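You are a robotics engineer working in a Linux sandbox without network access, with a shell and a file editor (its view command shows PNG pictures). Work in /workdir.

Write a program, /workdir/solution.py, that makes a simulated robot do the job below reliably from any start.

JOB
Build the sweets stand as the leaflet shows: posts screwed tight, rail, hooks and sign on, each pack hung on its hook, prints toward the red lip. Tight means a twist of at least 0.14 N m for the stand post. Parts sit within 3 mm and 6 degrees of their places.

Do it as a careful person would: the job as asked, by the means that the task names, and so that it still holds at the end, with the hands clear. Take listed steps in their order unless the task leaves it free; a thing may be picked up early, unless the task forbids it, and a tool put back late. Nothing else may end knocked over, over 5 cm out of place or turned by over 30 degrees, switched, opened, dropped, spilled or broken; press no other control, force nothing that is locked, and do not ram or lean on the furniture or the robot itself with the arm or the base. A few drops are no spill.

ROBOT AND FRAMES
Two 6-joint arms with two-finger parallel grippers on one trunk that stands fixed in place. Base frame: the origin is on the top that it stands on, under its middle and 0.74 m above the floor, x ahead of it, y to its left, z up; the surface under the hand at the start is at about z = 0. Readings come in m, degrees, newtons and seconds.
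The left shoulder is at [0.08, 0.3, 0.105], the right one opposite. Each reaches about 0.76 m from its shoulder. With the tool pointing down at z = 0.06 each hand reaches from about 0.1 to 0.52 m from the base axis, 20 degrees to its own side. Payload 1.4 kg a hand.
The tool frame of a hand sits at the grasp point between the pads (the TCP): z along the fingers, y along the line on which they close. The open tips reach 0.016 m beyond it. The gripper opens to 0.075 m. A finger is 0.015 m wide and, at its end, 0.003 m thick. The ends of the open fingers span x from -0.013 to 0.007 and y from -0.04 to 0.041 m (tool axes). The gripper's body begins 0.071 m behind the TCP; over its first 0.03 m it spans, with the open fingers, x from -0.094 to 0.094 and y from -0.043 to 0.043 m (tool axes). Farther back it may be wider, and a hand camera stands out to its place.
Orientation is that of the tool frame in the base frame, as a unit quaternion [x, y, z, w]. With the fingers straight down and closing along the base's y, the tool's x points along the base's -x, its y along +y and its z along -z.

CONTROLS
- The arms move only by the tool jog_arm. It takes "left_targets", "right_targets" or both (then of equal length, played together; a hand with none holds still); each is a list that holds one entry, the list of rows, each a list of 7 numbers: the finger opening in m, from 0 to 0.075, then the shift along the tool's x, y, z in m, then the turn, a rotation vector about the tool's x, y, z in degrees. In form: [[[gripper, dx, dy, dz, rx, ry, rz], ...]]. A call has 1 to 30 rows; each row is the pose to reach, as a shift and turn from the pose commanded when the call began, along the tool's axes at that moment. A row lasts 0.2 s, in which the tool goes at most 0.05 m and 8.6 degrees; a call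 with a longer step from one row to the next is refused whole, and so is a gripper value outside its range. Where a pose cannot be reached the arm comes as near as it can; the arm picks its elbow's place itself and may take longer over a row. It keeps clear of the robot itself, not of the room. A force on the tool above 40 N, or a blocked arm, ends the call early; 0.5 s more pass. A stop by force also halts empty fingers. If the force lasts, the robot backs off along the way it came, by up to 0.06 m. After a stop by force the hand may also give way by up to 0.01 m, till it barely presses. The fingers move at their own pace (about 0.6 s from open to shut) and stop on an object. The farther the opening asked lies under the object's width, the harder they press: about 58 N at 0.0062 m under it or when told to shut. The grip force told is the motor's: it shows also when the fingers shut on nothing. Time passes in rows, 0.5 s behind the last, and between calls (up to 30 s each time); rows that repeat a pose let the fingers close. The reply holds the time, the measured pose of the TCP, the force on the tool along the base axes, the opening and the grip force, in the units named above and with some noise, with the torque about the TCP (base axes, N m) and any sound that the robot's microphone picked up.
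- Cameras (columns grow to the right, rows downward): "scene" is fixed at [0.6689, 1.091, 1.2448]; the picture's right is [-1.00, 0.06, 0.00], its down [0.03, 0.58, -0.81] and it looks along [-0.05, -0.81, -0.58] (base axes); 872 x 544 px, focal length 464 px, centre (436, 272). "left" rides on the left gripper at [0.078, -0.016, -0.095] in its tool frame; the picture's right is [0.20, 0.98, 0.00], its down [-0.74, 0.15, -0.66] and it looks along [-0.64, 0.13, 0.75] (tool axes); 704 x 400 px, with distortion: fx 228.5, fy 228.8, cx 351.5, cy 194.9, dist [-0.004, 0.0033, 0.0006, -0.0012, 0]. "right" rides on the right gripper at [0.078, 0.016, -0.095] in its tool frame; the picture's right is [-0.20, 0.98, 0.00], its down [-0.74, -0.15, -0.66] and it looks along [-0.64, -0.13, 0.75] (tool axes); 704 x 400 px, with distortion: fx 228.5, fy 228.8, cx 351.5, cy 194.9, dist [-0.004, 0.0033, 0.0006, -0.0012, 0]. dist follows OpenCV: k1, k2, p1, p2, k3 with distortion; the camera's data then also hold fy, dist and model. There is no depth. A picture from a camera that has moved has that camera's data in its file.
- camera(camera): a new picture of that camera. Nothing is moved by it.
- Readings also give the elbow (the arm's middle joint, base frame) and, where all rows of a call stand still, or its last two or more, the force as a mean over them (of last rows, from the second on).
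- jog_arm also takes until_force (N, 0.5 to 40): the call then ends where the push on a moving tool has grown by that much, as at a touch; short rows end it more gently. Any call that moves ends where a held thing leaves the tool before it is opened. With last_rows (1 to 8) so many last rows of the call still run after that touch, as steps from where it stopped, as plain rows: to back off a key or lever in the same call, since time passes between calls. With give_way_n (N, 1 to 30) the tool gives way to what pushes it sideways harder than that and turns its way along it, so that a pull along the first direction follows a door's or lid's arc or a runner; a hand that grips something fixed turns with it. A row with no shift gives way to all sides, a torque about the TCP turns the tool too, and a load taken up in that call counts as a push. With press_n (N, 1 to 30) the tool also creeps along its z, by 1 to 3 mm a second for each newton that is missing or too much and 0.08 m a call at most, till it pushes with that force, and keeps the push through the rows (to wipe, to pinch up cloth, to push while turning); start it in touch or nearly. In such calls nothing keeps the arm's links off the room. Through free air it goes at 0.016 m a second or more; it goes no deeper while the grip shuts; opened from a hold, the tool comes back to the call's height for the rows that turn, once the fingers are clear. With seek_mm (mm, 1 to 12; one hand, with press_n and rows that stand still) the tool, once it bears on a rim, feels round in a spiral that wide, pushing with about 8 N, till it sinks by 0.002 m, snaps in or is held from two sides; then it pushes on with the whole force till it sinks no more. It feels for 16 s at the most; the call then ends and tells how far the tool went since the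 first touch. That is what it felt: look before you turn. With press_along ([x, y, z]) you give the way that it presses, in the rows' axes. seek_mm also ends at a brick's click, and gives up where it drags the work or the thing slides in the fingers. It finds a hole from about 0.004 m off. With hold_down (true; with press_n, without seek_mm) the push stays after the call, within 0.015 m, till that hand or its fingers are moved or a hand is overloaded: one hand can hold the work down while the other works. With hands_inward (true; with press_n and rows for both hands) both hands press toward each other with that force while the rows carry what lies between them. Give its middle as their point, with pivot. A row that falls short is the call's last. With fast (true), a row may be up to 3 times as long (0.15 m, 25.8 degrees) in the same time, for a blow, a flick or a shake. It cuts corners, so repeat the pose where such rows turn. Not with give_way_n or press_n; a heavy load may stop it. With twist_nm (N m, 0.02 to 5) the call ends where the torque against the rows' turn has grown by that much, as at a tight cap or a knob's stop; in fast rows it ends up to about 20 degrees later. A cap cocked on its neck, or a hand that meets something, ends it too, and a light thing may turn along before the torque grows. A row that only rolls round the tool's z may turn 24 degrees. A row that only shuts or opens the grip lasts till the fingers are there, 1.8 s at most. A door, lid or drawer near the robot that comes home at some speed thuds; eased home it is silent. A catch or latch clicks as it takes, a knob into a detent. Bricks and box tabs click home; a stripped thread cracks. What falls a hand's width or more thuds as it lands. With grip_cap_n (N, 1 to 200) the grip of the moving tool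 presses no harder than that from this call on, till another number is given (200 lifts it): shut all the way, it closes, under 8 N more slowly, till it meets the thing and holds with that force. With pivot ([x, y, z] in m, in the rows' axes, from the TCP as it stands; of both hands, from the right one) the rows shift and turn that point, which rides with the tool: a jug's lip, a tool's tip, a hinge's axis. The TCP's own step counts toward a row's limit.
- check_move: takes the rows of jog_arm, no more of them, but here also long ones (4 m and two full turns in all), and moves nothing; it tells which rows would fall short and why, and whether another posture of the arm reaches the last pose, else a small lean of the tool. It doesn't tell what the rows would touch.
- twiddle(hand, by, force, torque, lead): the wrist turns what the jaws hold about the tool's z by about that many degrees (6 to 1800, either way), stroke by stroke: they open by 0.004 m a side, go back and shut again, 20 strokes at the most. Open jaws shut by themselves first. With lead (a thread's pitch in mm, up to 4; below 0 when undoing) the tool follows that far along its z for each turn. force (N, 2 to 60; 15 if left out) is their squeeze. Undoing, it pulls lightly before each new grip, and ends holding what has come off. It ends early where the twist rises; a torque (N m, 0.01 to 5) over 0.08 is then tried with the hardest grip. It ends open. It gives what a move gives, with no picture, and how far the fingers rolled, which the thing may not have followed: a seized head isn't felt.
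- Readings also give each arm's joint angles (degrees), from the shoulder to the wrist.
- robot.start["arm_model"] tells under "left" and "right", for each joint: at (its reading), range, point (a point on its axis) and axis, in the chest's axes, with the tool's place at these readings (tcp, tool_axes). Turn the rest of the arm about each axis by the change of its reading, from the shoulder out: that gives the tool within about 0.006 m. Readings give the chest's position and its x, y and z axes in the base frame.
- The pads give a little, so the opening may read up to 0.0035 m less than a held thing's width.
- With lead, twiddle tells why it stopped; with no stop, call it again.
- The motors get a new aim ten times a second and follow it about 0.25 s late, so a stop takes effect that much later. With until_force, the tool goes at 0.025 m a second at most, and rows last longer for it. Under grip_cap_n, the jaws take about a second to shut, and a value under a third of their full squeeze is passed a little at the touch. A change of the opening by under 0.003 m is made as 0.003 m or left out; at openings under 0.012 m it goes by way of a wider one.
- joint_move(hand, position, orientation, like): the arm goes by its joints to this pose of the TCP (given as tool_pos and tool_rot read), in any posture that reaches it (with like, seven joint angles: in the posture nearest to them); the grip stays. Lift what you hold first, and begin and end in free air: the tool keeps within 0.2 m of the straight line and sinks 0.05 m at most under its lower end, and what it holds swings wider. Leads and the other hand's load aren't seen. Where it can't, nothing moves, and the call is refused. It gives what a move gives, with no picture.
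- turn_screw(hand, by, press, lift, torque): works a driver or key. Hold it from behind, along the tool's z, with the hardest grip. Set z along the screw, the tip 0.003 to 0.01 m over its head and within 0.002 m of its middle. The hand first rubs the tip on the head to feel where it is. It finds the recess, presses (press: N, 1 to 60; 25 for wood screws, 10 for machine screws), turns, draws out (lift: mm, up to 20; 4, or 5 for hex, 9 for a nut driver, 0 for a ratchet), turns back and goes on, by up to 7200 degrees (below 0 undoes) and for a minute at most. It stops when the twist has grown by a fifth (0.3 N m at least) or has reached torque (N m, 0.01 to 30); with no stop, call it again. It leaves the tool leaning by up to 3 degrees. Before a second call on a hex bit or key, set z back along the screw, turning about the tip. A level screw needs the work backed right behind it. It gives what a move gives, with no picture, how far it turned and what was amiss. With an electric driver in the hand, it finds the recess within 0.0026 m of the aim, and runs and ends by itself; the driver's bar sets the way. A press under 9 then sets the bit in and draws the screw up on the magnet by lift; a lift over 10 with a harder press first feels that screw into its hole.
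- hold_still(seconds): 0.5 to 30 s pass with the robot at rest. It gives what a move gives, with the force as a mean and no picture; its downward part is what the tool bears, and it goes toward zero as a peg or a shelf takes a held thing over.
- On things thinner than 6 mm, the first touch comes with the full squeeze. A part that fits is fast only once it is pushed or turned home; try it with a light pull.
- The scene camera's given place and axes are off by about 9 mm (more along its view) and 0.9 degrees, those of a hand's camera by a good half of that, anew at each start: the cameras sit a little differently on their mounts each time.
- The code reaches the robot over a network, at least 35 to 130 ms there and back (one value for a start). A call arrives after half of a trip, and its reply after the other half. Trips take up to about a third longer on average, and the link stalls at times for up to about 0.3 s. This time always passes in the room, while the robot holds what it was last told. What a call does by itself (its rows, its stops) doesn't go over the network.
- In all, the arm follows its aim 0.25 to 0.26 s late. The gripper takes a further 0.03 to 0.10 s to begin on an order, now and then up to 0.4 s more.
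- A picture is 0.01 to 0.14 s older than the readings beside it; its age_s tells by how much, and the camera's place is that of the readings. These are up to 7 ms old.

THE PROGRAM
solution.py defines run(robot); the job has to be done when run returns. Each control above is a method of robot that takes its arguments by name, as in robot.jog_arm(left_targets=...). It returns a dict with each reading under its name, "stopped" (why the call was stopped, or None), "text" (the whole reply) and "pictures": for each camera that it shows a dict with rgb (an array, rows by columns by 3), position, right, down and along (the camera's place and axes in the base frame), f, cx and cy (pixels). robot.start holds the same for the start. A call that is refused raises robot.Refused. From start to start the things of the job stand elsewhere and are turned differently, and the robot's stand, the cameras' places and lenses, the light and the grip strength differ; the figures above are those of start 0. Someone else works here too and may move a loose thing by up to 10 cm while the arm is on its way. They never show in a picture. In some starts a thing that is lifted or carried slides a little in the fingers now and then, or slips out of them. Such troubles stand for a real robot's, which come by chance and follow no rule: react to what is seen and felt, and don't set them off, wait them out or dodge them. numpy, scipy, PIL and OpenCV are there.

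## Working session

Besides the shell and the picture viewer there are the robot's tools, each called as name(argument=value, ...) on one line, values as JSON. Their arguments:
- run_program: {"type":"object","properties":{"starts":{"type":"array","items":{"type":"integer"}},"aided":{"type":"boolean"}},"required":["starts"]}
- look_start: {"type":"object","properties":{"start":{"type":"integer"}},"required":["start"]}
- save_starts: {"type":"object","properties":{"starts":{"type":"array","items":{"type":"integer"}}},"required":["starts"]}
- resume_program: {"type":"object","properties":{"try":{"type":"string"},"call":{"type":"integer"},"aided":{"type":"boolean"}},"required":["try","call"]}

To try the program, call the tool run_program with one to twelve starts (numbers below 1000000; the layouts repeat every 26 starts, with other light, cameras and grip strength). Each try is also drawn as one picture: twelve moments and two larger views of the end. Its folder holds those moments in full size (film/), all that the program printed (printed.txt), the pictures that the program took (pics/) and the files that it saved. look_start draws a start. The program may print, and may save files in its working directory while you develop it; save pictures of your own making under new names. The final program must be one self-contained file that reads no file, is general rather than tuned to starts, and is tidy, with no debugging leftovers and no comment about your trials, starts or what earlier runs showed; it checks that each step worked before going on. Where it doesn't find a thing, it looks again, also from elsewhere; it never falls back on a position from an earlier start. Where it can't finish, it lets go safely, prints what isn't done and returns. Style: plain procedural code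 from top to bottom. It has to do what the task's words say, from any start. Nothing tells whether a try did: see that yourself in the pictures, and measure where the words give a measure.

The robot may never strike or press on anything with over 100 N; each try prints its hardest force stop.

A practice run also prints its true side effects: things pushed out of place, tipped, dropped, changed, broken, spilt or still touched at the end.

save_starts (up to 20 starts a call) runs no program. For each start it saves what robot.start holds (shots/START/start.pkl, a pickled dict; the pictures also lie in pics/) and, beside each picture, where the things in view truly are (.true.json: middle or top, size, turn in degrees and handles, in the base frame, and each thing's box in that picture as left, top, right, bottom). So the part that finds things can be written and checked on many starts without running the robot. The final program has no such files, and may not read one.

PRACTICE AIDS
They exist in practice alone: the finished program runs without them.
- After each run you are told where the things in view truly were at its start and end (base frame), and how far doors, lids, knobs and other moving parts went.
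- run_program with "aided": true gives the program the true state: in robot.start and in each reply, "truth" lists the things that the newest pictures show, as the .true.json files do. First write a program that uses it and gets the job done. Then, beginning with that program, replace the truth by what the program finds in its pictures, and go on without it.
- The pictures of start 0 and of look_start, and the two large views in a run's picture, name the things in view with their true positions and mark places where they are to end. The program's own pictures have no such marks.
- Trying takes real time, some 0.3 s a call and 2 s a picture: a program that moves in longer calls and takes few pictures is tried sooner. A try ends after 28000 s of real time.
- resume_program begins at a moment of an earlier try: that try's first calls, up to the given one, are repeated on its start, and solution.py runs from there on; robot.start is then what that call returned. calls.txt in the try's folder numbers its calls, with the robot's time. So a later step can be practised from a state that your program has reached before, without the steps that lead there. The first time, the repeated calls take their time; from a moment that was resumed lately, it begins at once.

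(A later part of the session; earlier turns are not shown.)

```bash
cd /workdir; sed -n 960,1400p solution.py
```

```text
def study(view, loose):
    """Takes in all that a picture shows. Loose parts that are not where they were are searched for."""
    view.fits, view.missed, gone, weak = {}, [], [], {}
    for name in KIND:
        fit = (fit_held if name == arms[view.hand].holds else fit_part)(view, name) if name in value else None
        if agrees(view, name, fit) and name in loose and fit.support < 0.85:
            view.missed.append(name)
            weak[name] = fit
        elif agrees(view, name, fit):
            take_in(view, name, fit)
        elif name not in value or fit:
            view.missed.append(name)
            if fit and fit.size >= 25 and fit.share < 0.4:
                gone.append(name)
    for name in [name for name in view.missed if name in loose]:
        fit = search(view, name, weak.get(name)) or weak.get(name)
        if fit and (name in value):
            take_in(view, name, fit)
            view.missed.remove(name)
            for twin in loose:
                if twin != name and twin in value and np.linalg.norm(middle_of(twin) - middle_of(name)) < 12 * MM:
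                    del value[twin]
        elif name in gone and name in value and name != "foot":
            del value[name]


# ---------------------------------------------------------------- moving and looking

ROOMY = 0.03
LOOKOUTS = np.array([(54, 3, 83, 84, 98, 38), (42, 8, 80, 84, 81, -47), (43, 2, 88, 86, 90, -92),
                     (24, -7, 99, 86, 70, -66), (5, -5, 95, 80, 90, -85), (16, -11, 98, 86, 91, 16)]) * DEG
SIDE_LOOKS = np.array([(-15, -30, 108, 86, 90, -90), (45, -30, 108, 86, 90, 0), (-35, -30, 108, 86, 90, -90),
                       (5, -15, 100, 86, 90, 45), (5, -15, 100, 86, 90, -45)]) * DEG
PARKED = np.array([1, 5, 84, 73, 90, 1]) * DEG


def attitude(heading, pitch):
    """The tool pointing down with its camera looking along the heading, then raised toward it by the pitch."""
    return turn(y=180 - pitch, z=heading)


def other_hand(hand):
    return HANDS[1 - HANDS.index(hand)]


def joints_for(hand, goal):
    """Joint readings for a pose of the tool, or None where it is out of reach."""
    arm = arms[hand]
    for seed in (arm.q, LOOKOUTS[1], LOOKOUTS[0]):
        q, miss = solve(hand, goal, seed)
        if miss < 0.3 * MM:
            return q
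    return None


def on_bench(ignore):
    """The solids of the parts that no hand holds and of the hooks' block, each with its pose."""
    return bench.seats + [(one, pose(name)) for name in KIND if name in value and parent[name] not in HANDS
                          and name not in ignore for one in SHAPES[KIND[name]].solids + seat_of(name)]


def skin_of(solids):
    return np.concatenate([apply(X, one.skin) for one, X in solids])


def obstacles(hand, ignore=()):
    """Points on all that a hand must keep clear of. An ignored other hand counts as parked."""
    other = other_hand(hand)
    T = true_chain(other, PARKED)[0] if other in ignore else pose(other)
    return skin_of(with_load(other, T, arms[other].width) + on_bench(ignore))


def clearance(solids, cloud, board=True):
    """The least gap between the solids and the obstacles or the board, as far as ROOMY."""
    least = ROOMY
    for one, X in solids:
        corners = apply(X, one.corners)
        low, high = corners.min(0), corners.max(0)
        near = cloud[((cloud > low - least) & (cloud < high + least)).all(1)]
        gap = -inside(one, apply(inverse(X), near)).max(initial=-ROOMY)
        least = min(least, gap, low[2] - BOARD_TOP if board else ROOMY)
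    return least


def with_load(hand, T, width):
    """The solids of a hand at the pose T and of what it holds."""
    name = arms[hand].holds
    load = [(one, T @ value[name]) for one in SHAPES[KIND[name]].solids] if name else []
    return hand_solids(T, width) + load


def raised(hand, q, height):
    """Joint readings near q with the tool at that height or above. The tool leans where it must."""
    T = true_chain(hand, q)[0]
    return solve(hand, shift(z=max(0, height - T[2, 3])) @ T, q, care=0.02)[0]


def room_at(hand, q, cloud):
    arm = arms[hand]
    return clearance(with_load(hand, true_chain(hand, q)[0], max(arm.width, arm.grip)), cloud)


def plan(hand, goal):
    """A way to these joint readings: straight if that is free, else over the top."""
    arm, cloud = arms[hand], obstacles(hand)
    enough = min(20 * MM, room_at(hand, arm.q, cloud) - 2 * MM, room_at(hand, goal, cloud) - 2 * MM)
    lowest = min(true_chain(hand, q)[0][2, 3] for q in (arm.q, goal))
    best = -np.inf, None
    for height in lowest + np.arange(0, 0.3, 0.025):
        way = [arm.q, raised(hand, arm.q, height), raised(hand, goal, height), goal]
        legs = [np.linspace(a, b, int(np.abs(b - a).max() / (2.5 * DEG)) + 2) for a, b in zip(way, way[1:])]
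        ends = min(room_at(hand, q, cloud) for q in np.r_[legs[0], legs[2]])
        middle = min(room_at(hand, q, cloud) for q in legs[1])
        if ends >= enough and middle >= (20 * MM if len(legs[1]) > 4 else enough):
            return way[1:]
        best = max(best, (min(ends, middle), way[1:]), key=lambda found: found[0])
    if best[0] < min(enough, 5 * MM):
        raise Trouble(f"there is no free way for the {hand} hand")
    return best[1]


def travel(robot, hand, goal):
    """Goes through free air to joint readings, and makes sure of each corner of the way before it goes on."""
    for corner in plan(hand, goal):
        for tries in range(5):
            regain_aim(robot, hand)
            distance, angle = apart(true_chain(hand, corner)[0], pose(hand))
            if distance + 0.1 * angle < (3 + 2 * tries) * MM:
                break
            if tries == 4 or drive(robot, hand, [corner])["stopped"]:
                check_grip(hand)
                raise Trouble(f"the {hand} hand was held up on its way")


def glide(robot, hand, goal, pace=0.012, **options):
    """Moves the tool along a straight line."""
    start, q, way = pose(hand), arms[hand].q, []
    count = int(apart(start, goal)[0] / 0.015) + 1
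    for i in range(count):
        q = solve(hand, between(start, goal, (i + 1) / count), q)[0]
        way.append(q)
    return drive(robot, hand, way, pace, **options)


def set_grip(robot, hand, opening, **options):
    arms[hand].grip = opening
    return send(robot, hand, [arms[hand].aim] * 2, **options)


def loose_parts():
    return [name for name in KIND if parent.get(name) is None or name not in value]


def look(robot, hand, wanted=(), fallen=True):
    """Takes a picture with that hand's camera and takes in what it shows."""
    picture = robot.camera(camera=hand)["pictures"][hand]
    view = make_view(hand, picture, fallen)
    if arms[hand].width > OPEN - 1.5 * MM:
        calibrate_mount(view)
    study(view, [name for name in loose_parts() if name in wanted or name not in value])
    return view


def park(robot, hand):
    if np.abs(arms[hand].q - PARKED).max() > 5 * DEG:
        travel(robot, hand, PARKED)


def views_around(robot, wanted=()):
    """Pictures from one lookout after another, taken by the hands that are free."""
    for hand in sorted(HANDS, key=lambda hand: np.abs(arms[hand].q - PARKED).max() < 5 * DEG):
        if arms[hand].holds:
            continue
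        for q in [*SIDE_LOOKS, *LOOKOUTS[::-1]]:
            cloud = obstacles(hand)
            q = next((high for high in (raised(hand, q, height) for height in (0, 0.2, 0.24))
                      if room_at(hand, high, cloud) > 25 * MM), None)
            if q is not None:
                travel(robot, hand, q)
                yield look(robot, hand, wanted)
        park(robot, hand)


def survey(robot):
    """Both hands look over the bench from several sides. That finds the parts and shows what is off in the arms."""
    for hand in HANDS:
        drive(robot, hand, [PARKED])
        regain_aim(robot, hand)
    for hand in HANDS:
        for q in LOOKOUTS:
            drive(robot, hand, [np.minimum(q, usable_range(hand)[1] - 2 * DEG)])
            look(robot, hand, KIND, fallen=False)
        drive(robot, hand, [PARKED])
    if "foot" not in value:
        raise Trouble("the foot is nowhere to be seen")
    bench.border = ConvexHull(skin_of(on_bench([]))[:, :2]).equations


# ---------------------------------------------------------------- taking and placing

HOVER = 30 * MM
ACROSS = 0.21
PLUMB = [attitude(heading, 0) for heading in range(0, 360, 30)]
LEANING = [attitude(heading, pitch) for pitch in (10, 16, 20, 23, 26, 30) for heading in (-90, 90)]
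SLANTING = [attitude(heading, pitch) for pitch in (-110, -90, -70, -50, 0, 50, 60, 70, 90, 110) for heading in (0, 180)]


def grasps(tip, attitudes, width, opening, squeeze=200, depths=(0,)):
    """Ways to hold a part, in its frame and in mm. The fingertips go to the tip, and beyond it by a depth."""
    return [SimpleNamespace(pose=shift(*np.multiply(tip, MM)) @ way @ shift(z=depth * MM) @ inverse(TIP),
                            width=width * MM, opening=opening * MM, squeeze=squeeze, worth=0.8 ** rank)
            for way in attitudes for rank, depth in enumerate(depths)]


# The grasps with which a part is fitted, and those with which it is only turned round or stood up.
FITTING = {"post": grasps((0, 0, 72), PLUMB, 26, 48), "rail": grasps((0, 0, 6), LEANING, 30, 48),
           "hook": grasps((0, 0, 12.5), LEANING, 18, 28), "sign": grasps((-11.7, 0, 34), LEANING, 3, 22),
           **{colour + " pack": grasps((0, 20.5, 74), LEANING, 3, 20, 20) for colour in PACKS}}
TURNING = {"post": grasps((0, 0, 64), SLANTING, 26, 48, depths=(5, 0))
           + grasps((0, 0, 20), [turn(z=roll) @ way for roll in (-12, 12) for way in SLANTING], 26, 40, depths=(2,)),
           **{colour + " pack": grasps((0, 0, 48), SLANTING, 50, 70, 10, (3, -5))
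              + grasps((0, 0, 45), [turn(z=90) @ way for way in SLANTING], 20, 40, 10) for colour in PACKS}}
blocked = []


def ease(hand, goal, opening, cloud, lift):
    """From 0 to 1: how much room the hand and the joints have at a pose and above it. 0 if it won't do."""
    if goal[1, 3] * np.sign(arms[hand].points[0, 1]) < -ACROSS:
        return 0
    solids, (low, high) = hand_solids(goal, opening), usable_range(hand)
    over_board = clearance(solids, cloud[:0]) * 3
    room = min(over_board, clearance(solids, cloud, board=False)) if over_board > MM else 0
    least = np.interp(room, (MM, 3 * MM, 10 * MM), (0, 0.6, 1))
    for T in (shift(z=lift) @ goal, goal):
        q = joints_for(hand, T) if least > 0 else None
        if q is None:
            return 0
        least = min(least, np.minimum(q - low, high - q).min() / (4 * DEG))
    return min(least, np.interp(q[ELBOW], (30 * DEG, 60 * DEG), (0.5, 1)))


def awkwardness(hand, T):
    """From 0 to about 1: how far the tool stands from the shoulder, leans, and looks away from the bench's middle."""
    outward = T[:3, 3] - apply(arms[hand].chest, arms[hand].points[0])
    inward = unit(np.array([0.3, 0, T[2, 3]]) - T[:3, 3])
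    return np.linalg.norm(outward[:2]) + (1 + T[2, 2]) + 0.1 * (1 + T[:3, 0] @ inward)


def merit(hand, X, grasp, cloud, lift=HOVER):
    """From 0 to 1: how well a hand can hold a part that lies at X. Grasps that were blocked there count less."""
    goal = X @ grasp.pose
    failures = sum(np.less(apart(goal, T), (0.02, 2 * DEG)).all() for T in blocked)
    worth = grasp.worth * 0.5 ** failures * (1 - 0.25 * awkwardness(hand, goal))
    return worth * ease(hand, goal, grasp.opening, cloud, lift)


def choose_grasp(names, places, lift):
    """The part, hand, grasp and place that leave the most room both where the part is and where it goes, if any."""
    options = []
    for hand in HANDS:
        clouds = {name: obstacles(hand, [name, other_hand(hand)]) for name in names}
        for grasp in FITTING[KIND[names[0]]]:
            here, name = max((merit(hand, pose(name), grasp, clouds[name]), name) for name in names)
            options += [(here * merit(hand, pose("foot") @ place, grasp, clouds[name], lift), name, hand, grasp, place)
                        for place in places if here > 0]
    best = max(options, key=lambda option: option[0], default=[0])
    return best[1:] if best[0] > 0 else None


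def stops_for(name):
    """Poses in which a part may be put down, upright or as it lies now: on the board, and a post on the foot too."""
    rests, things = RESTS[KIND[name]], KDTree(skin_of(on_bench([name]))[:, :2])
    nearest = np.argmax([rest[2, :3] @ pose(name)[2, :3] for rest in rests])
    spots = np.mgrid[-0.5:0.5:0.01, 0.1:0.55:0.01].reshape(2, -1).T[:, ::-1]
    spots, stops = spots[beyond_border(spots) < 0], []
    for way in [turn(z=yaw) @ rests[i] for i in {0, nearest} for yaw in range(0, 360, 30)]:
        for strip in np.array_split(spots, 6):
            covered = strip[:, None] + apply(way, SHAPES[KIND[name]].solids[0].skin[::7])[:, :2]
            room = things.query(covered)[0].min(1) * (beyond_border(covered).max(1) < 5 * MM)
            if room.max() > 15 * MM:
                stops.append(shift(*strip[room.argmax()], BOARD_TOP) @ way)
        if KIND[name] == "post" and abs(way[0, 2]) < 0.6:
            stops += [pose("foot") @ shift(-8 * MM, y * MM, PLATE * MM) @ way for y in (-50, 50)]
    return stops


def choose_stop(name, places, lift):
    """The hand, grasp and stop for the first of the fewest moves after which a part can be brought to its place."""
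    kind, stops = KIND[name], [pose(name)] + stops_for(name)
    clouds = {hand: obstacles(hand, [name, other_hand(hand)]) for hand in HANDS}
    holds = [(hand, grasp) for grasp in FITTING[kind] + TURNING.get(kind, []) for hand in HANDS]
    table = np.array([[merit(hand, stop, grasp, clouds[hand]) for hand, grasp in holds] for stop in stops])
    onward = np.zeros(len(holds))
    for i, (hand, grasp) in enumerate(holds[:2 * len(FITTING[kind])]):
        onward[i] = max(merit(hand, pose("foot") @ place, grasp, clouds[hand], lift) for place in places)
    for _ in range(3):
        moves = table[1:] * (table[1:] * onward).max(1, keepdims=True)
        onward = np.maximum(onward, 0.5 * moves.max(0, initial=0))
    moves *= table[0]
    if not moves.any():
        return None
    stop, hold = np.unravel_index(moves.argmax(), moves.shape)
    return *holds[hold], stops[1 + stop]


def forget(name):
    value.pop(name, None)
    parent[name] = None


def find(robot, kind):
    """The loose parts of a kind. The hands look around while one is lost, or it is not clear which way a pack faces."""
    wanted = [name for name in loose_parts() if KIND[name] == kind]

    def clear():
        return all(name in value and (not kind.endswith("pack") or facing[name] > 0.5) for name in wanted)

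    if not clear():
        sightings = 0
        for view in views_around(robot, set(KIND) - {"foot"}):
            sightings += any(name in view.fits for name in wanted)
            if sightings >= 3 and clear():
                break
    if not any(name in value for name in wanted):
        raise Trouble(f"the {kind} is nowhere to be seen")
    return [name for name in wanted if name in value]


def check_still_there(robot, hand, name):
    """Looks whether a loose part lies where the hand is heading for."""
    aimed = pose(name)
    for doubt in (1, 3):
        loosen(name, spread((doubt, doubt, 0), (0, 0, 1.5 * doubt)), frame(aimed[:3, :3].T))
        if name in look(robot, hand, [name]).fits or name not in value:
            break
    else:
        forget(name)
    if name not in value or apart(aimed, pose(name))[0] > 6 * MM or apart(aimed, pose(name))[1] > 8 * DEG:
        raise Trouble(f"the {name} is not where the hand reached for it")


def settle(robot, hand, goal, within=0.7 * MM):
    """Moves the fingertips to a pose, and tells by how much they still miss it."""
    for tries in range(6):
        glide(robot, hand, goal)
        miss = np.linalg.norm(apply(pose(hand), TIP[:3, 3]) - apply(goal, TIP[:3, 3]))
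        if miss < within * (1 + 0.2 * tries) or (tries >= 2 and miss > 4 * MM):
            break
    return miss


def grips(hand):
    """Whether the fingers stand as far apart as the hand's grasp has it."""
    arm = arms[hand]
    return -2 * MM < arm.grasp.width - arm.width < min(4 * MM, arm.grasp.width - MM)


def open_for(robot, hand, grasp):
    arms[hand].grasp = grasp
    set_grip(robot, hand, grasp.opening)


def hover(robot, hand, goal, height):
    """Travels to that height over a pose of the tool. The tool leans where it must."""
    seed = joints_for(hand, goal)
    travel(robot, hand, solve(hand, shift(z=height) @ goal, LOOKOUTS[1] if seed is None else seed)[0])


def pick(robot, name, hand, grasp):
    """Takes a loose part and lifts it."""
    park(robot, other_hand(hand))
    open_for(robot, hand, grasp)
    top = apply(pose(name), SHAPES[KIND[name]].corners)[:, 2].max()
    depth = top - apply(pose(name) @ grasp.pose, TIP[:3, 3])[2]
    hover(robot, hand, pose(name) @ grasp.pose, depth + 15 * MM)
    check_still_there(robot, hand, name)
    settle(robot, hand, shift(z=depth + 3 * MM) @ pose(name) @ grasp.pose, 1.5 * MM)
    check_still_there(robot, hand, name)
    glide(robot, hand, shift(z=3 * MM) @ pose(name) @ grasp.pose)
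    check_still_there(robot, hand, name)
    if settle(robot, hand, pose(name) @ grasp.pose) > 2.5 * MM:
        blocked.append(pose(name) @ grasp.pose)
        raise Trouble(f"the {hand} hand did not get down to the {name}")
    set_grip(robot, hand, 0, grip_cap_n=grasp.squeeze)
    if not grips(hand):
        set_grip(robot, hand, grasp.opening)
        raise Trouble(f"the fingers missed the {name}")
    take_hold(hand, name)
    rise(robot, hand, HOVER)


def take_hold(hand, name):
    """The pads centre the part between them and turn it flat to them."""
    bench.seats += [(one, pose(name)) for one in seat_of(name)]
    hand_over(name, hand)
    arms[hand].holds, grasp = name, arms[hand].grasp.pose
    loosen(name, spread((0.4, 1.5, 0.3), (1.5, 0.5, 3)), grasp @ PINCH)
    insist(name, hand, inverse(grasp), turned_spread(spread((50, 0.4, 50), (0.7, 50, 1.5)), grasp @ PINCH))


def caught_higher_up(hand):
    """The fingers have shut on a thinner piece of their part, so it has slid down till the rest is clear of them."""
    arm = arms[hand]
    name, fingers = arm.holds, hand_solids(pose(hand), arm.width)
    skin = skin_of([(one, pose(name)) for one in SHAPES[KIND[name]].solids])
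    drop = next((mm for mm in range(60) if clearance(fingers, skin - (0, 0, mm * MM), board=False) > -2 * MM), 0)
    value[name] = inverse(pose(hand)) @ shift(z=-(drop + 4) * MM) @ pose(name)
    let_slide(name, 1.5, 4, down=6)
    arm.grasp = SimpleNamespace(pose=inverse(value[name]), width=arm.width, opening=arm.grasp.opening)


def check_grip(hand):
    name = arms[hand].holds
    if name is None or grips(hand):
        return
    if arms[hand].width > 1.5 * MM:
        caught_higher_up(hand)
        raise Trouble(f"the {name} has slid far through the fingers")
    arms[hand].holds = None
    forget(name)
    raise Trouble(f"the {name} has slipped out of the fingers")


def watch(robot, hand):
    """Looks at what the hand holds and at what lies around it."""
    name = arms[hand].holds
    check_grip(hand)
    for slide in (0.3, 8):
        let_slide(name, slide, slide)
        view = look(robot, hand)
        if name in view.fits:
            return view
    raise Trouble(f"the {name} is not in the hand as it should be")


def watch_stand(robot, hand):
    """Looks at the held part over the stand. If the stand should show and does not, the other hand looks for it."""
    stand = [name for name in KIND if "foot" in (name, parent.get(name))]
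    for doubt in (4, 12):
```

```bash
cd /workdir; sed -n 1400,1830p solution.py
```

```text
    for doubt in (4, 12):
        view = watch(robot, hand)
        if any(name in view.fits for name in stand) or all(hidden(view, name) for name in stand):
            return
        loosen("foot", spread((doubt, doubt, 0), (0, 0, doubt / 4)))
    park(robot, hand)
    for view in views_around(robot, KIND):
        if "foot" in view.fits:
            break
    raise Trouble("the stand is not where the hand went")


def tool_for(name, place):
    """Where the tool has to be for the part that it holds to lie at a place of the stand."""
    return pose("foot") @ place @ inverse(value[name])


def put_down(robot, hand, stop=None):
    """Sets what the hand holds down on the board, at the given stop or else at the handiest one."""
    name = arms[hand].holds
    if stop is None:
        look(robot, hand)
        cloud = obstacles(hand)
        held = SimpleNamespace(pose=inverse(value[name]), opening=arms[hand].grasp.opening, worth=1)
        worth, stop = max(((merit(hand, stop, held, cloud), stop) for stop in stops_for(name)),
                          key=lambda option: option[0], default=(0, None))
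        if worth == 0:
            raise Trouble(f"there is no room to put the {name} down")
    hover(robot, hand, stop @ inverse(value[name]), HOVER)
    for height in (12, 5):
        let_slide(name, 0.5, 1)
        look(robot, hand)
        settle(robot, hand, shift(z=height * MM) @ stop @ inverse(value[name]), 2 * MM)
        check_grip(hand)
    glide(robot, hand, shift(z=-MM) @ stop @ inverse(value[name]), pace=0.003, free=False)
    let_go(robot, hand, None)
    top = apply(pose(name), SHAPES[KIND[name]].corners)[:, 2].max()
    rise(robot, hand, top + 15 * MM - apply(pose(hand), TIP[:3, 3])[2])
    look(robot, hand, [name])


def take(robot, kind, places, lift):
    """Takes a part so that it can be brought to one of the places. If need be, it is first stood up or turned round."""
    for _ in range(5):
        names = find(robot, kind)
        if choice := choose_grasp(names, places, lift):
            name, hand, grasp, place = choice
            pick(robot, name, hand, grasp)
            return hand, [place]
        move = choose_stop(names[0], places, lift) if kind != "hook" else None
        if move is None:
            break
        hand, grasp, stop = move
        pick(robot, names[0], hand, grasp)
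        watch(robot, hand)
        put_down(robot, hand, stop)
    forget(names[0])
    raise Trouble(f"no hand can bring the {kind} to its place")


def fetch(robot, kind, places, lift):
    """Takes a part of a kind, unless a hand has one, and carries it over the best of its places."""
    hand = next((hand for hand in HANDS if arms[hand].holds), None)
    if hand is None:
        hand, places = take(robot, kind, places, lift)
    name = arms[hand].holds
    watch(robot, hand)
    place = min(places, key=lambda place: solve(hand, tool_for(name, place), LOOKOUTS[1])[1])
    hover(robot, hand, tool_for(name, place), lift)
    watch_stand(robot, hand)
    return name, hand, place


def offsets(name, place, points):
    """How far these points of the part (mm) lie from where they belong, in the stand's axes."""
    points = np.multiply(points, MM)
    return apply(relative(name, "foot")[0], points) - apply(place, points)


def line_up(robot, hand, place, points, within, along=2):
    """Brings the held part to a place until a picture shows its points in line with it."""
    name = arms[hand].holds

    def miss():
        off = np.abs(offsets(name, place, points))
        return max(off[:, along].max() / (2.5 * MM), np.linalg.norm(np.delete(off, along, 1), axis=1).max() / within)

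    for allowed in (1, 1, 1.25, 1.5, 2):
        for _ in range(5):
            glide(robot, hand, tool_for(name, place))
            check_grip(hand)
            if miss() < allowed:
                break
        watch_stand(robot, hand)
        if miss() < 1.2 * allowed:
            return
    raise Trouble(f"the {name} does not get in line with its place")


def ease_in(robot, hand, place, distances, points, way=(0, 0, 1)):
    """Moves the held part toward a place step by step, and tells how far out (mm, along the way) it has stayed."""
    name, lagged = arms[hand].holds, False
    for distance in distances:
        glide(robot, hand, tool_for(name, shift(*np.multiply(way, distance * MM)) @ place), pace=0.004, free=False)
        check_grip(hand)
        out = offsets(name, place, points) @ way / MM
        if out.mean() > distance + (3 if lagged else 5):
            break
        lagged = out.mean() > distance + 1.5
    return out.mean()


def seek(robot, hand):
    """Feels round for the hole under the held part, and pushes the part in."""
    send(robot, hand, [arms[hand].aim] * 4, press_n=8, seek_mm=5, press_along=(-pose(hand)[2, :3]).tolist())
    regain_aim(robot, hand)
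    check_grip(hand)


def let_go(robot, hand, onto="foot"):
    """Opens the fingers. From now on the part rides with what it was put on."""
    arm = arms[hand]
    name, arm.holds = arm.holds, None
    hand_over(name, onto)
    loosen(name, spread(1.5, 1.5))
    set_grip(robot, hand, arm.grasp.opening)


def rise(robot, hand, by):
    """Lifts the hand straight up as far as it can, and lets it lean for the rest."""
    start = pose(hand)
    for _ in range(3):
        way, done = [arms[hand].q], pose(hand)[2, 3] - start[2, 3]
        if done > by - 5 * MM:
            break
        for height in np.linspace(done, by, int((by - done) / 0.01) + 2)[1:]:
            way.append(solve(hand, shift(z=height) @ start, way[-1], care=0.05)[0])
        drive(robot, hand, way[1:], pace=0.008)
    regain_aim(robot, hand)


# ---------------------------------------------------------------- the steps of the leaflet

RAIL_AT = shift(STUD_X * MM, 0, (PLATE + POST_BODY) * MM)
ON_RAIL = shift(z=RAIL_HEIGHT * MM) @ RAIL_AT
ENDS = [(0, STUD_Y, 0), (0, -STUD_Y, 0)]
TIGHT = 0.2
OVER_LOOSE_PARTS = BOARD_TOP + POST_TOP * MM + HOVER
HANG_X, PACK_HOLE, HOLE_PLAY = 38.7, 83, 3
HOOK_TIPPED = shift(9 * MM) @ turn(y=5) @ shift(-9 * MM)


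def part_at(kind, place):
    """The part of that kind which has been put at a place of the stand, if any."""
    return next((name for name in KIND if KIND[name] == kind and parent.get(name) == "foot"
                 and apart(value[name], place)[0] < 20 * MM), None)


def seen_at(robot, hand, name, place, play):
    """Looks at a part that should be at a place of the stand to within its play, and tells how far off it is."""
    assume(name, place, play, on="foot")
    if name not in look(robot, hand).fits:
        rise(robot, hand, HOVER)
        if not any(name in view.fits for view in views_around(robot)):
            forget(name)
            raise Trouble(f"the {name} is not at its place")
    return as_nudge(inverse(place) @ value[name])


def hold_foot(robot, hand, side):
    """Presses the foot down, well away from the stud on that side."""
    cloud = obstacles(hand, ["foot"])
    presses = [press for y in (110, 80, 50) for press in grasps((0, -side * y, PLATE), PLUMB, 0, 0)]
    merits = [merit(hand, pose("foot"), press, cloud)
              * clearance(hand_solids(pose("foot") @ shift(z=HOVER) @ press.pose, 0), cloud) for press in presses]
    if max(merits) <= 0:
        raise Trouble("there is no room to hold the foot down")
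    spot = presses[np.argmax(merits)].pose
    set_grip(robot, hand, 0, grip_cap_n=200)
    hover(robot, hand, pose("foot") @ spot, HOVER)
    look(robot, hand)
    glide(robot, hand, pose("foot") @ shift(z=2 * MM) @ spot)
    send(robot, hand, [arms[hand].aim] * 8, press_n=12, hold_down=True)


def wrist_stroke(hand, axis):
    """Joint readings for the tool's longest clockwise turn about an upright axis, up to half a turn."""
    arm, cloud = arms[hand], obstacles(hand, KIND)
    x, y = -(inverse(axis) @ pose(hand))[:2, 0]
    heading, sides = np.arctan2(y, x) / DEG, []
    for step in (6.5, -6.5):
        q, side = arm.q, []
        for i in range(1, 28):
            goal = axis @ attitude(heading + i * step, 0)
            q, miss = solve(hand, goal, q, margin=2.5 * DEG)
            if miss > 0.2 * MM or clearance(hand_solids(goal, OPEN), cloud) < 15 * MM:
                break
            side.append(q)
        sides.append(side)
    back = sides[0][:max(14, 27 - len(sides[1]))][::-1]
    return back, ([solve(hand, axis @ attitude(heading, 0), arm.q)[0]] + sides[1])[:28 - len(back)]


def screw_tight(robot, hand, name, stud):
    """Turns a post stroke by stroke, until it is seen to be down and has stopped the wrist twice in a row."""
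    axis = pose("foot") @ stud @ shift(z=arms[hand].grasp.pose[2, 3] + 2 * MM)
    back, ahead = wrist_stroke(hand, axis)
    stroke, at, stops, stopped = back + ahead, len(back), 0, False
    if len(stroke) < 8:
        raise Trouble("there is no room to turn the " + name)
    for _ in range(2500 // int(6.5 * len(stroke))):
        regain_aim(robot, hand)
        drive(robot, hand, stroke[at::-1])
        assume(name, stud, spread((0.1, 0.1, 3), 0.1), on="foot")
        down = name in look(robot, hand).fits and value[name][2, 3] < stud[2, 3] + 1.5 * MM
        stops = (stopped and down) * (1 + stops * (at < 5))
        if stops == 2:
            return insist(name, "foot", stud, np.diag(spread(0.2, 0.1) ** 2))
        set_grip(robot, hand, 0, grip_cap_n=200)
        if not grips(hand):
            set_grip(robot, hand, arms[hand].grasp.opening)
            forget(name)
            raise Trouble(f"the {name} is not on its stud")
        reply = drive(robot, hand, stroke[1:], free=False, first=[arms[hand].aim @ turn(z=3)], twist_nm=TIGHT)
        at = np.linalg.norm(np.array(stroke) - arms[hand].q, axis=1).argmin()
        stopped = "torque" in (reply["stopped"] or "")
        set_grip(robot, hand, arms[hand].grasp.opening)
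    raise Trouble(f"the {name} does not get tight")


def reach_over(robot, name, height):
    """Brings an open hand over a part of the stand, ready to take it again."""
    clouds = {hand: obstacles(hand, [name, other_hand(hand)]) for hand in HANDS}
    best, hand, grasp = max(((merit(hand, pose(name), grasp, clouds[hand], 5 * MM), hand, grasp)
                             for hand in HANDS for grasp in FITTING[KIND[name]]), key=lambda option: option[0])
    if best <= 0:
        raise Trouble(f"no hand reaches the {name}")
    park(robot, other_hand(hand))
    open_for(robot, hand, grasp)
    goal = pose(name) @ grasp.pose
    travel(robot, hand, solve(hand, shift(z=height) @ goal, joints_for(hand, goal), care=0.05)[0])
    return hand, grasp.pose


def fit_post(robot, side):
    stud = shift(STUD_X * MM, side * STUD_Y * MM, PLATE * MM)
    name = part_at("post", stud)
    if name:
        hand, grasp = reach_over(robot, name, 65 * MM)
        settle(robot, hand, pose(name) @ grasp, 1.5 * MM)
    else:
        name, hand, place = fetch(robot, "post", [stud @ turn(z=angle) for angle in range(0, 360, 30)], 25 * MM)
        line_up(robot, hand, shift(z=(STUD_TOP - PLATE + 3) * MM) @ place, [(0, 0, 0)], 0.7 * MM)
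        if ease_in(robot, hand, place, (9, 6, 4), [(0, 0, 0)]) > 8:
            seek(robot, hand)
            if offsets(name, place, [(0, 0, 0)])[0, 2] > 8 * MM:
                raise Trouble(f"the {name} did not go onto its stud")
        let_go(robot, hand)
    hold_foot(robot, other_hand(hand), side)
    screw_tight(robot, hand, name, stud)
    rise(robot, other_hand(hand), HOVER)
    rise(robot, hand, 2 * HOVER)


def lay_on_pins(robot, kind, places, mouth, back=0):
    """Lowers the rail or the sign onto both pins. The mouth is the height (mm) at which it may first touch."""
    name, hand, place = fetch(robot, kind, places, (mouth + 18) * MM)
    for aside in (0, 2.5, -2.5):
        aim = shift(-back * MM, aside * MM) @ place
        line_up(robot, hand, shift(z=(mouth + 5) * MM) @ aim, ENDS, 1 * MM)
        ease_in(robot, hand, aim, [mouth - 2, *range(mouth - 6, 0, -5), -1], ENDS)
        watch(robot, hand)
        if offsets(name, place, ENDS)[:, 2].max() < 8 * MM:
            break
    else:
        raise Trouble(f"the {name} did not go onto the pins")
    let_go(robot, hand)
    rise(robot, hand, 45 * MM)
    off = seen_at(robot, hand, name, place, spread((0.4, 0.4, 2), (1, 0.5, 0.15)))
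    if off[2] + abs(off[3]) * STUD_Y * MM > 5 * MM:
        hand_over(name, None)
        raise Trouble(f"the {name} is not down")
    insist(name, "foot", place, np.diag(spread((5, 5, 0.2), (0.05, 0.3, 5)) ** 2))


def fit_rail(robot):
    if not part_at("rail", RAIL_AT):
        lay_on_pins(robot, "rail", [RAIL_AT, RAIL_AT @ turn(z=180)], POST_TOP - POST_BODY)


def fit_sign(robot):
    if not part_at("sign", ON_RAIL):
        lay_on_pins(robot, "sign", [ON_RAIL], 18, back=0.7)


def fit_hook(robot, y):
    place, peg = shift(y=y * MM) @ ON_RAIL, [(0, 0, -PEG)]
    name = part_at("hook", place)
    if name:
        hand = reach_over(robot, name, 20 * MM)[0]
    else:
        name, hand, _ = fetch(robot, "hook", [place], 30 * MM)
        line_up(robot, hand, shift(z=(PEG + 4) * MM) @ place, peg, 0.8 * MM)
        if ease_in(robot, hand, place, (13, 10, 6, 1.5), peg) > 6:
            seek(robot, hand)
            if offsets(name, place, peg)[0, 2] > 6 * MM:
                raise Trouble(f"the {name} did not go into its hole")
            glide(robot, hand, shift(z=2 * MM) @ pose(hand), free=False)
        let_go(robot, hand)
        rise(robot, hand, 20 * MM)
    for _ in range(4):
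        off = seen_at(robot, hand, name, place, spread((0.4, 0.4, 3), (0.3, 0.5, 6)))
        if off[2] < 2.5 * MM and abs(off[5]) < 2.5 * DEG:
            return insist(name, "foot", place, np.diag(spread((5, 5, 0.2), 50) ** 2))
        value[name] = place
        hand, grasp = reach_over(robot, name, 20 * MM)
        settle(robot, hand, shift(z=9 * MM) @ pose(name) @ grasp)
        settle(robot, hand, shift(z=1 * MM) @ pose(name) @ grasp)
        set_grip(robot, hand, 0, grip_cap_n=20)
        set_grip(robot, hand, arms[hand].grasp.opening)
        rise(robot, hand, 20 * MM)
    raise Trouble(f"the {name} does not sit straight")


def hang_pack(robot, kind, y):
    hook = part_at("hook", shift(y=y * MM) @ ON_RAIL)
    along, eyelet = unit(ROD[1] - ROD[0]), [(0, 0, PACK_HOLE)]
    on_rod = ROD[0] + along * (HANG_X - ROD[0, 0]) / along[0]
    tip = np.linalg.norm(ROD[1] - on_rod)

    def threaded(out):
        """The pack's pose with the rod's line through the middle of its hole, that far out from where it is to hang."""
        return shift(*apply(value[hook], (on_rod + out * along) * MM) - (0, 0, PACK_HOLE * MM))

    name, hand, _ = fetch(robot, kind, [threaded(tip + 22)], 0)
    try:
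        line_up(robot, hand, threaded(tip + 6), eyelet, 0.9 * MM, along=0)
        line_up(robot, hand, threaded(tip + 5), eyelet, 0.9 * MM, along=0)
        held_back = ease_in(robot, hand, threaded(0), (tip - 6,), eyelet, along) > tip - 2.5
        if held_back or hook not in watch(robot, hand).fits:
            raise Trouble(f"the rod did not go through the {name}")
        ease_in(robot, hand, threaded(0), (tip - 13, 1), eyelet, along)
        line_up(robot, hand, shift(z=-2 * MM) @ threaded(0), eyelet, 1 * MM)
    except Trouble:
        if arms[hand].holds:
            ease_in(robot, hand, threaded(0), (tip + 22,), eyelet, along)
        raise
    let_go(robot, hand)
    rise(robot, hand, 45 * MM)
    value[hook] = value[hook] @ HOOK_TIPPED
    loosen(hook, spread(0.3, (0.5, 1.5, 1.5)))
    seen_at(robot, hand, name, shift(z=-HOLE_PLAY * MM) @ threaded(0), spread((3, 1.5, 1), (2, 3, 5)))


def inspect(robot):
    """A last look at the sign and the packs, and so at all that bears them. A pack that has come off is hung again."""
    for colour, y in zip(PACKS, HOOK_Y):
        if parent[colour + " pack"] != "foot":
            hang_pack(robot, colour + " pack", y)
    unseen = {"sign"} | {colour + " pack" for colour in PACKS}
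    for name in unseen:
        loosen(name, spread(0.5, 1))
    for view in views_around(robot):
        unseen -= set(view.fits)
        if not unseen:
            return
    for name in unseen - {"sign"}:
        forget(name)
    raise Trouble(f"the {min(unseen)} is no longer seen at its place")


def clear_up(robot, take_anew):
    """After a trouble both hands go up. A part is put down if it is to be taken anew or can't be fitted as held."""
    for hand, arm in arms.items():
        check_grip(hand)
        lose_aim(hand)
        cramped = room_at(hand, arm.q, obstacles(hand)) < 20 * MM
        rise(robot, hand, max(HOVER * cramped, 0 if arm.holds else OVER_LOOSE_PARTS - pose(hand)[2, 3]))
    for hand, arm in arms.items():
        if arm.holds and KIND[arm.holds] != "hook":
            if take_anew or not any(arm.grasp is grasp for grasp in FITTING[KIND[arm.holds]]):
                put_down(robot, hand)


def attempt(robot, step, *arguments, tries=7):
    for failures in range(tries):
        try:
            if failures:
                clear_up(robot, take_anew=failures % 2 == 0)
            step(robot, *arguments)
            return True
        except (Trouble, robot.Refused, np.linalg.LinAlgError) as trouble:
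            print("Trouble:", trouble)
    return False


def withdraw(robot):
    clear_up(robot, take_anew=True)
    for hand in HANDS:
        if arms[hand].holds:
            put_down(robot, hand)
        park(robot, hand)


STEPS = [("finding the parts", survey),
         ("the left post", fit_post, 1), ("the right post", fit_post, -1), ("the rail", fit_rail),
         *[(f"the hook at {y} mm", fit_hook, y) for y in HOOK_Y[::-1]], ("the sign", fit_sign),
         *[(f"the {colour} pack", hang_pack, colour + " pack", y) for colour, y in zip(PACKS, HOOK_Y)],
         ("the last check", inspect)]


def build(robot, steps):
    for done, (_, *step) in enumerate(steps):
        if not attempt(robot, *step):
            print("Not done:", ", ".join(label for label, *_ in steps[done:]))
            break
    if not attempt(robot, withdraw, tries=3):
        print("Not done: taking the hands away")


def run(robot):
    set_up_arms(robot.start)
    for hand in HANDS:
        calibrate_mount(make_view(hand, robot.start["pictures"][hand]))
    build(robot, STEPS)
```

```bash
cd /workdir; grep -c DEV solution.py; tail -8 solution.py; cp solution.py dev/final_v1.py
```

```text
0
        print("Not done: taking the hands away")


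def run(robot):
    set_up_arms(robot.start)
    for hand in HANDS:
        calibrate_mount(make_view(hand, robot.start["pictures"][hand]))
    build(robot, STEPS)
```

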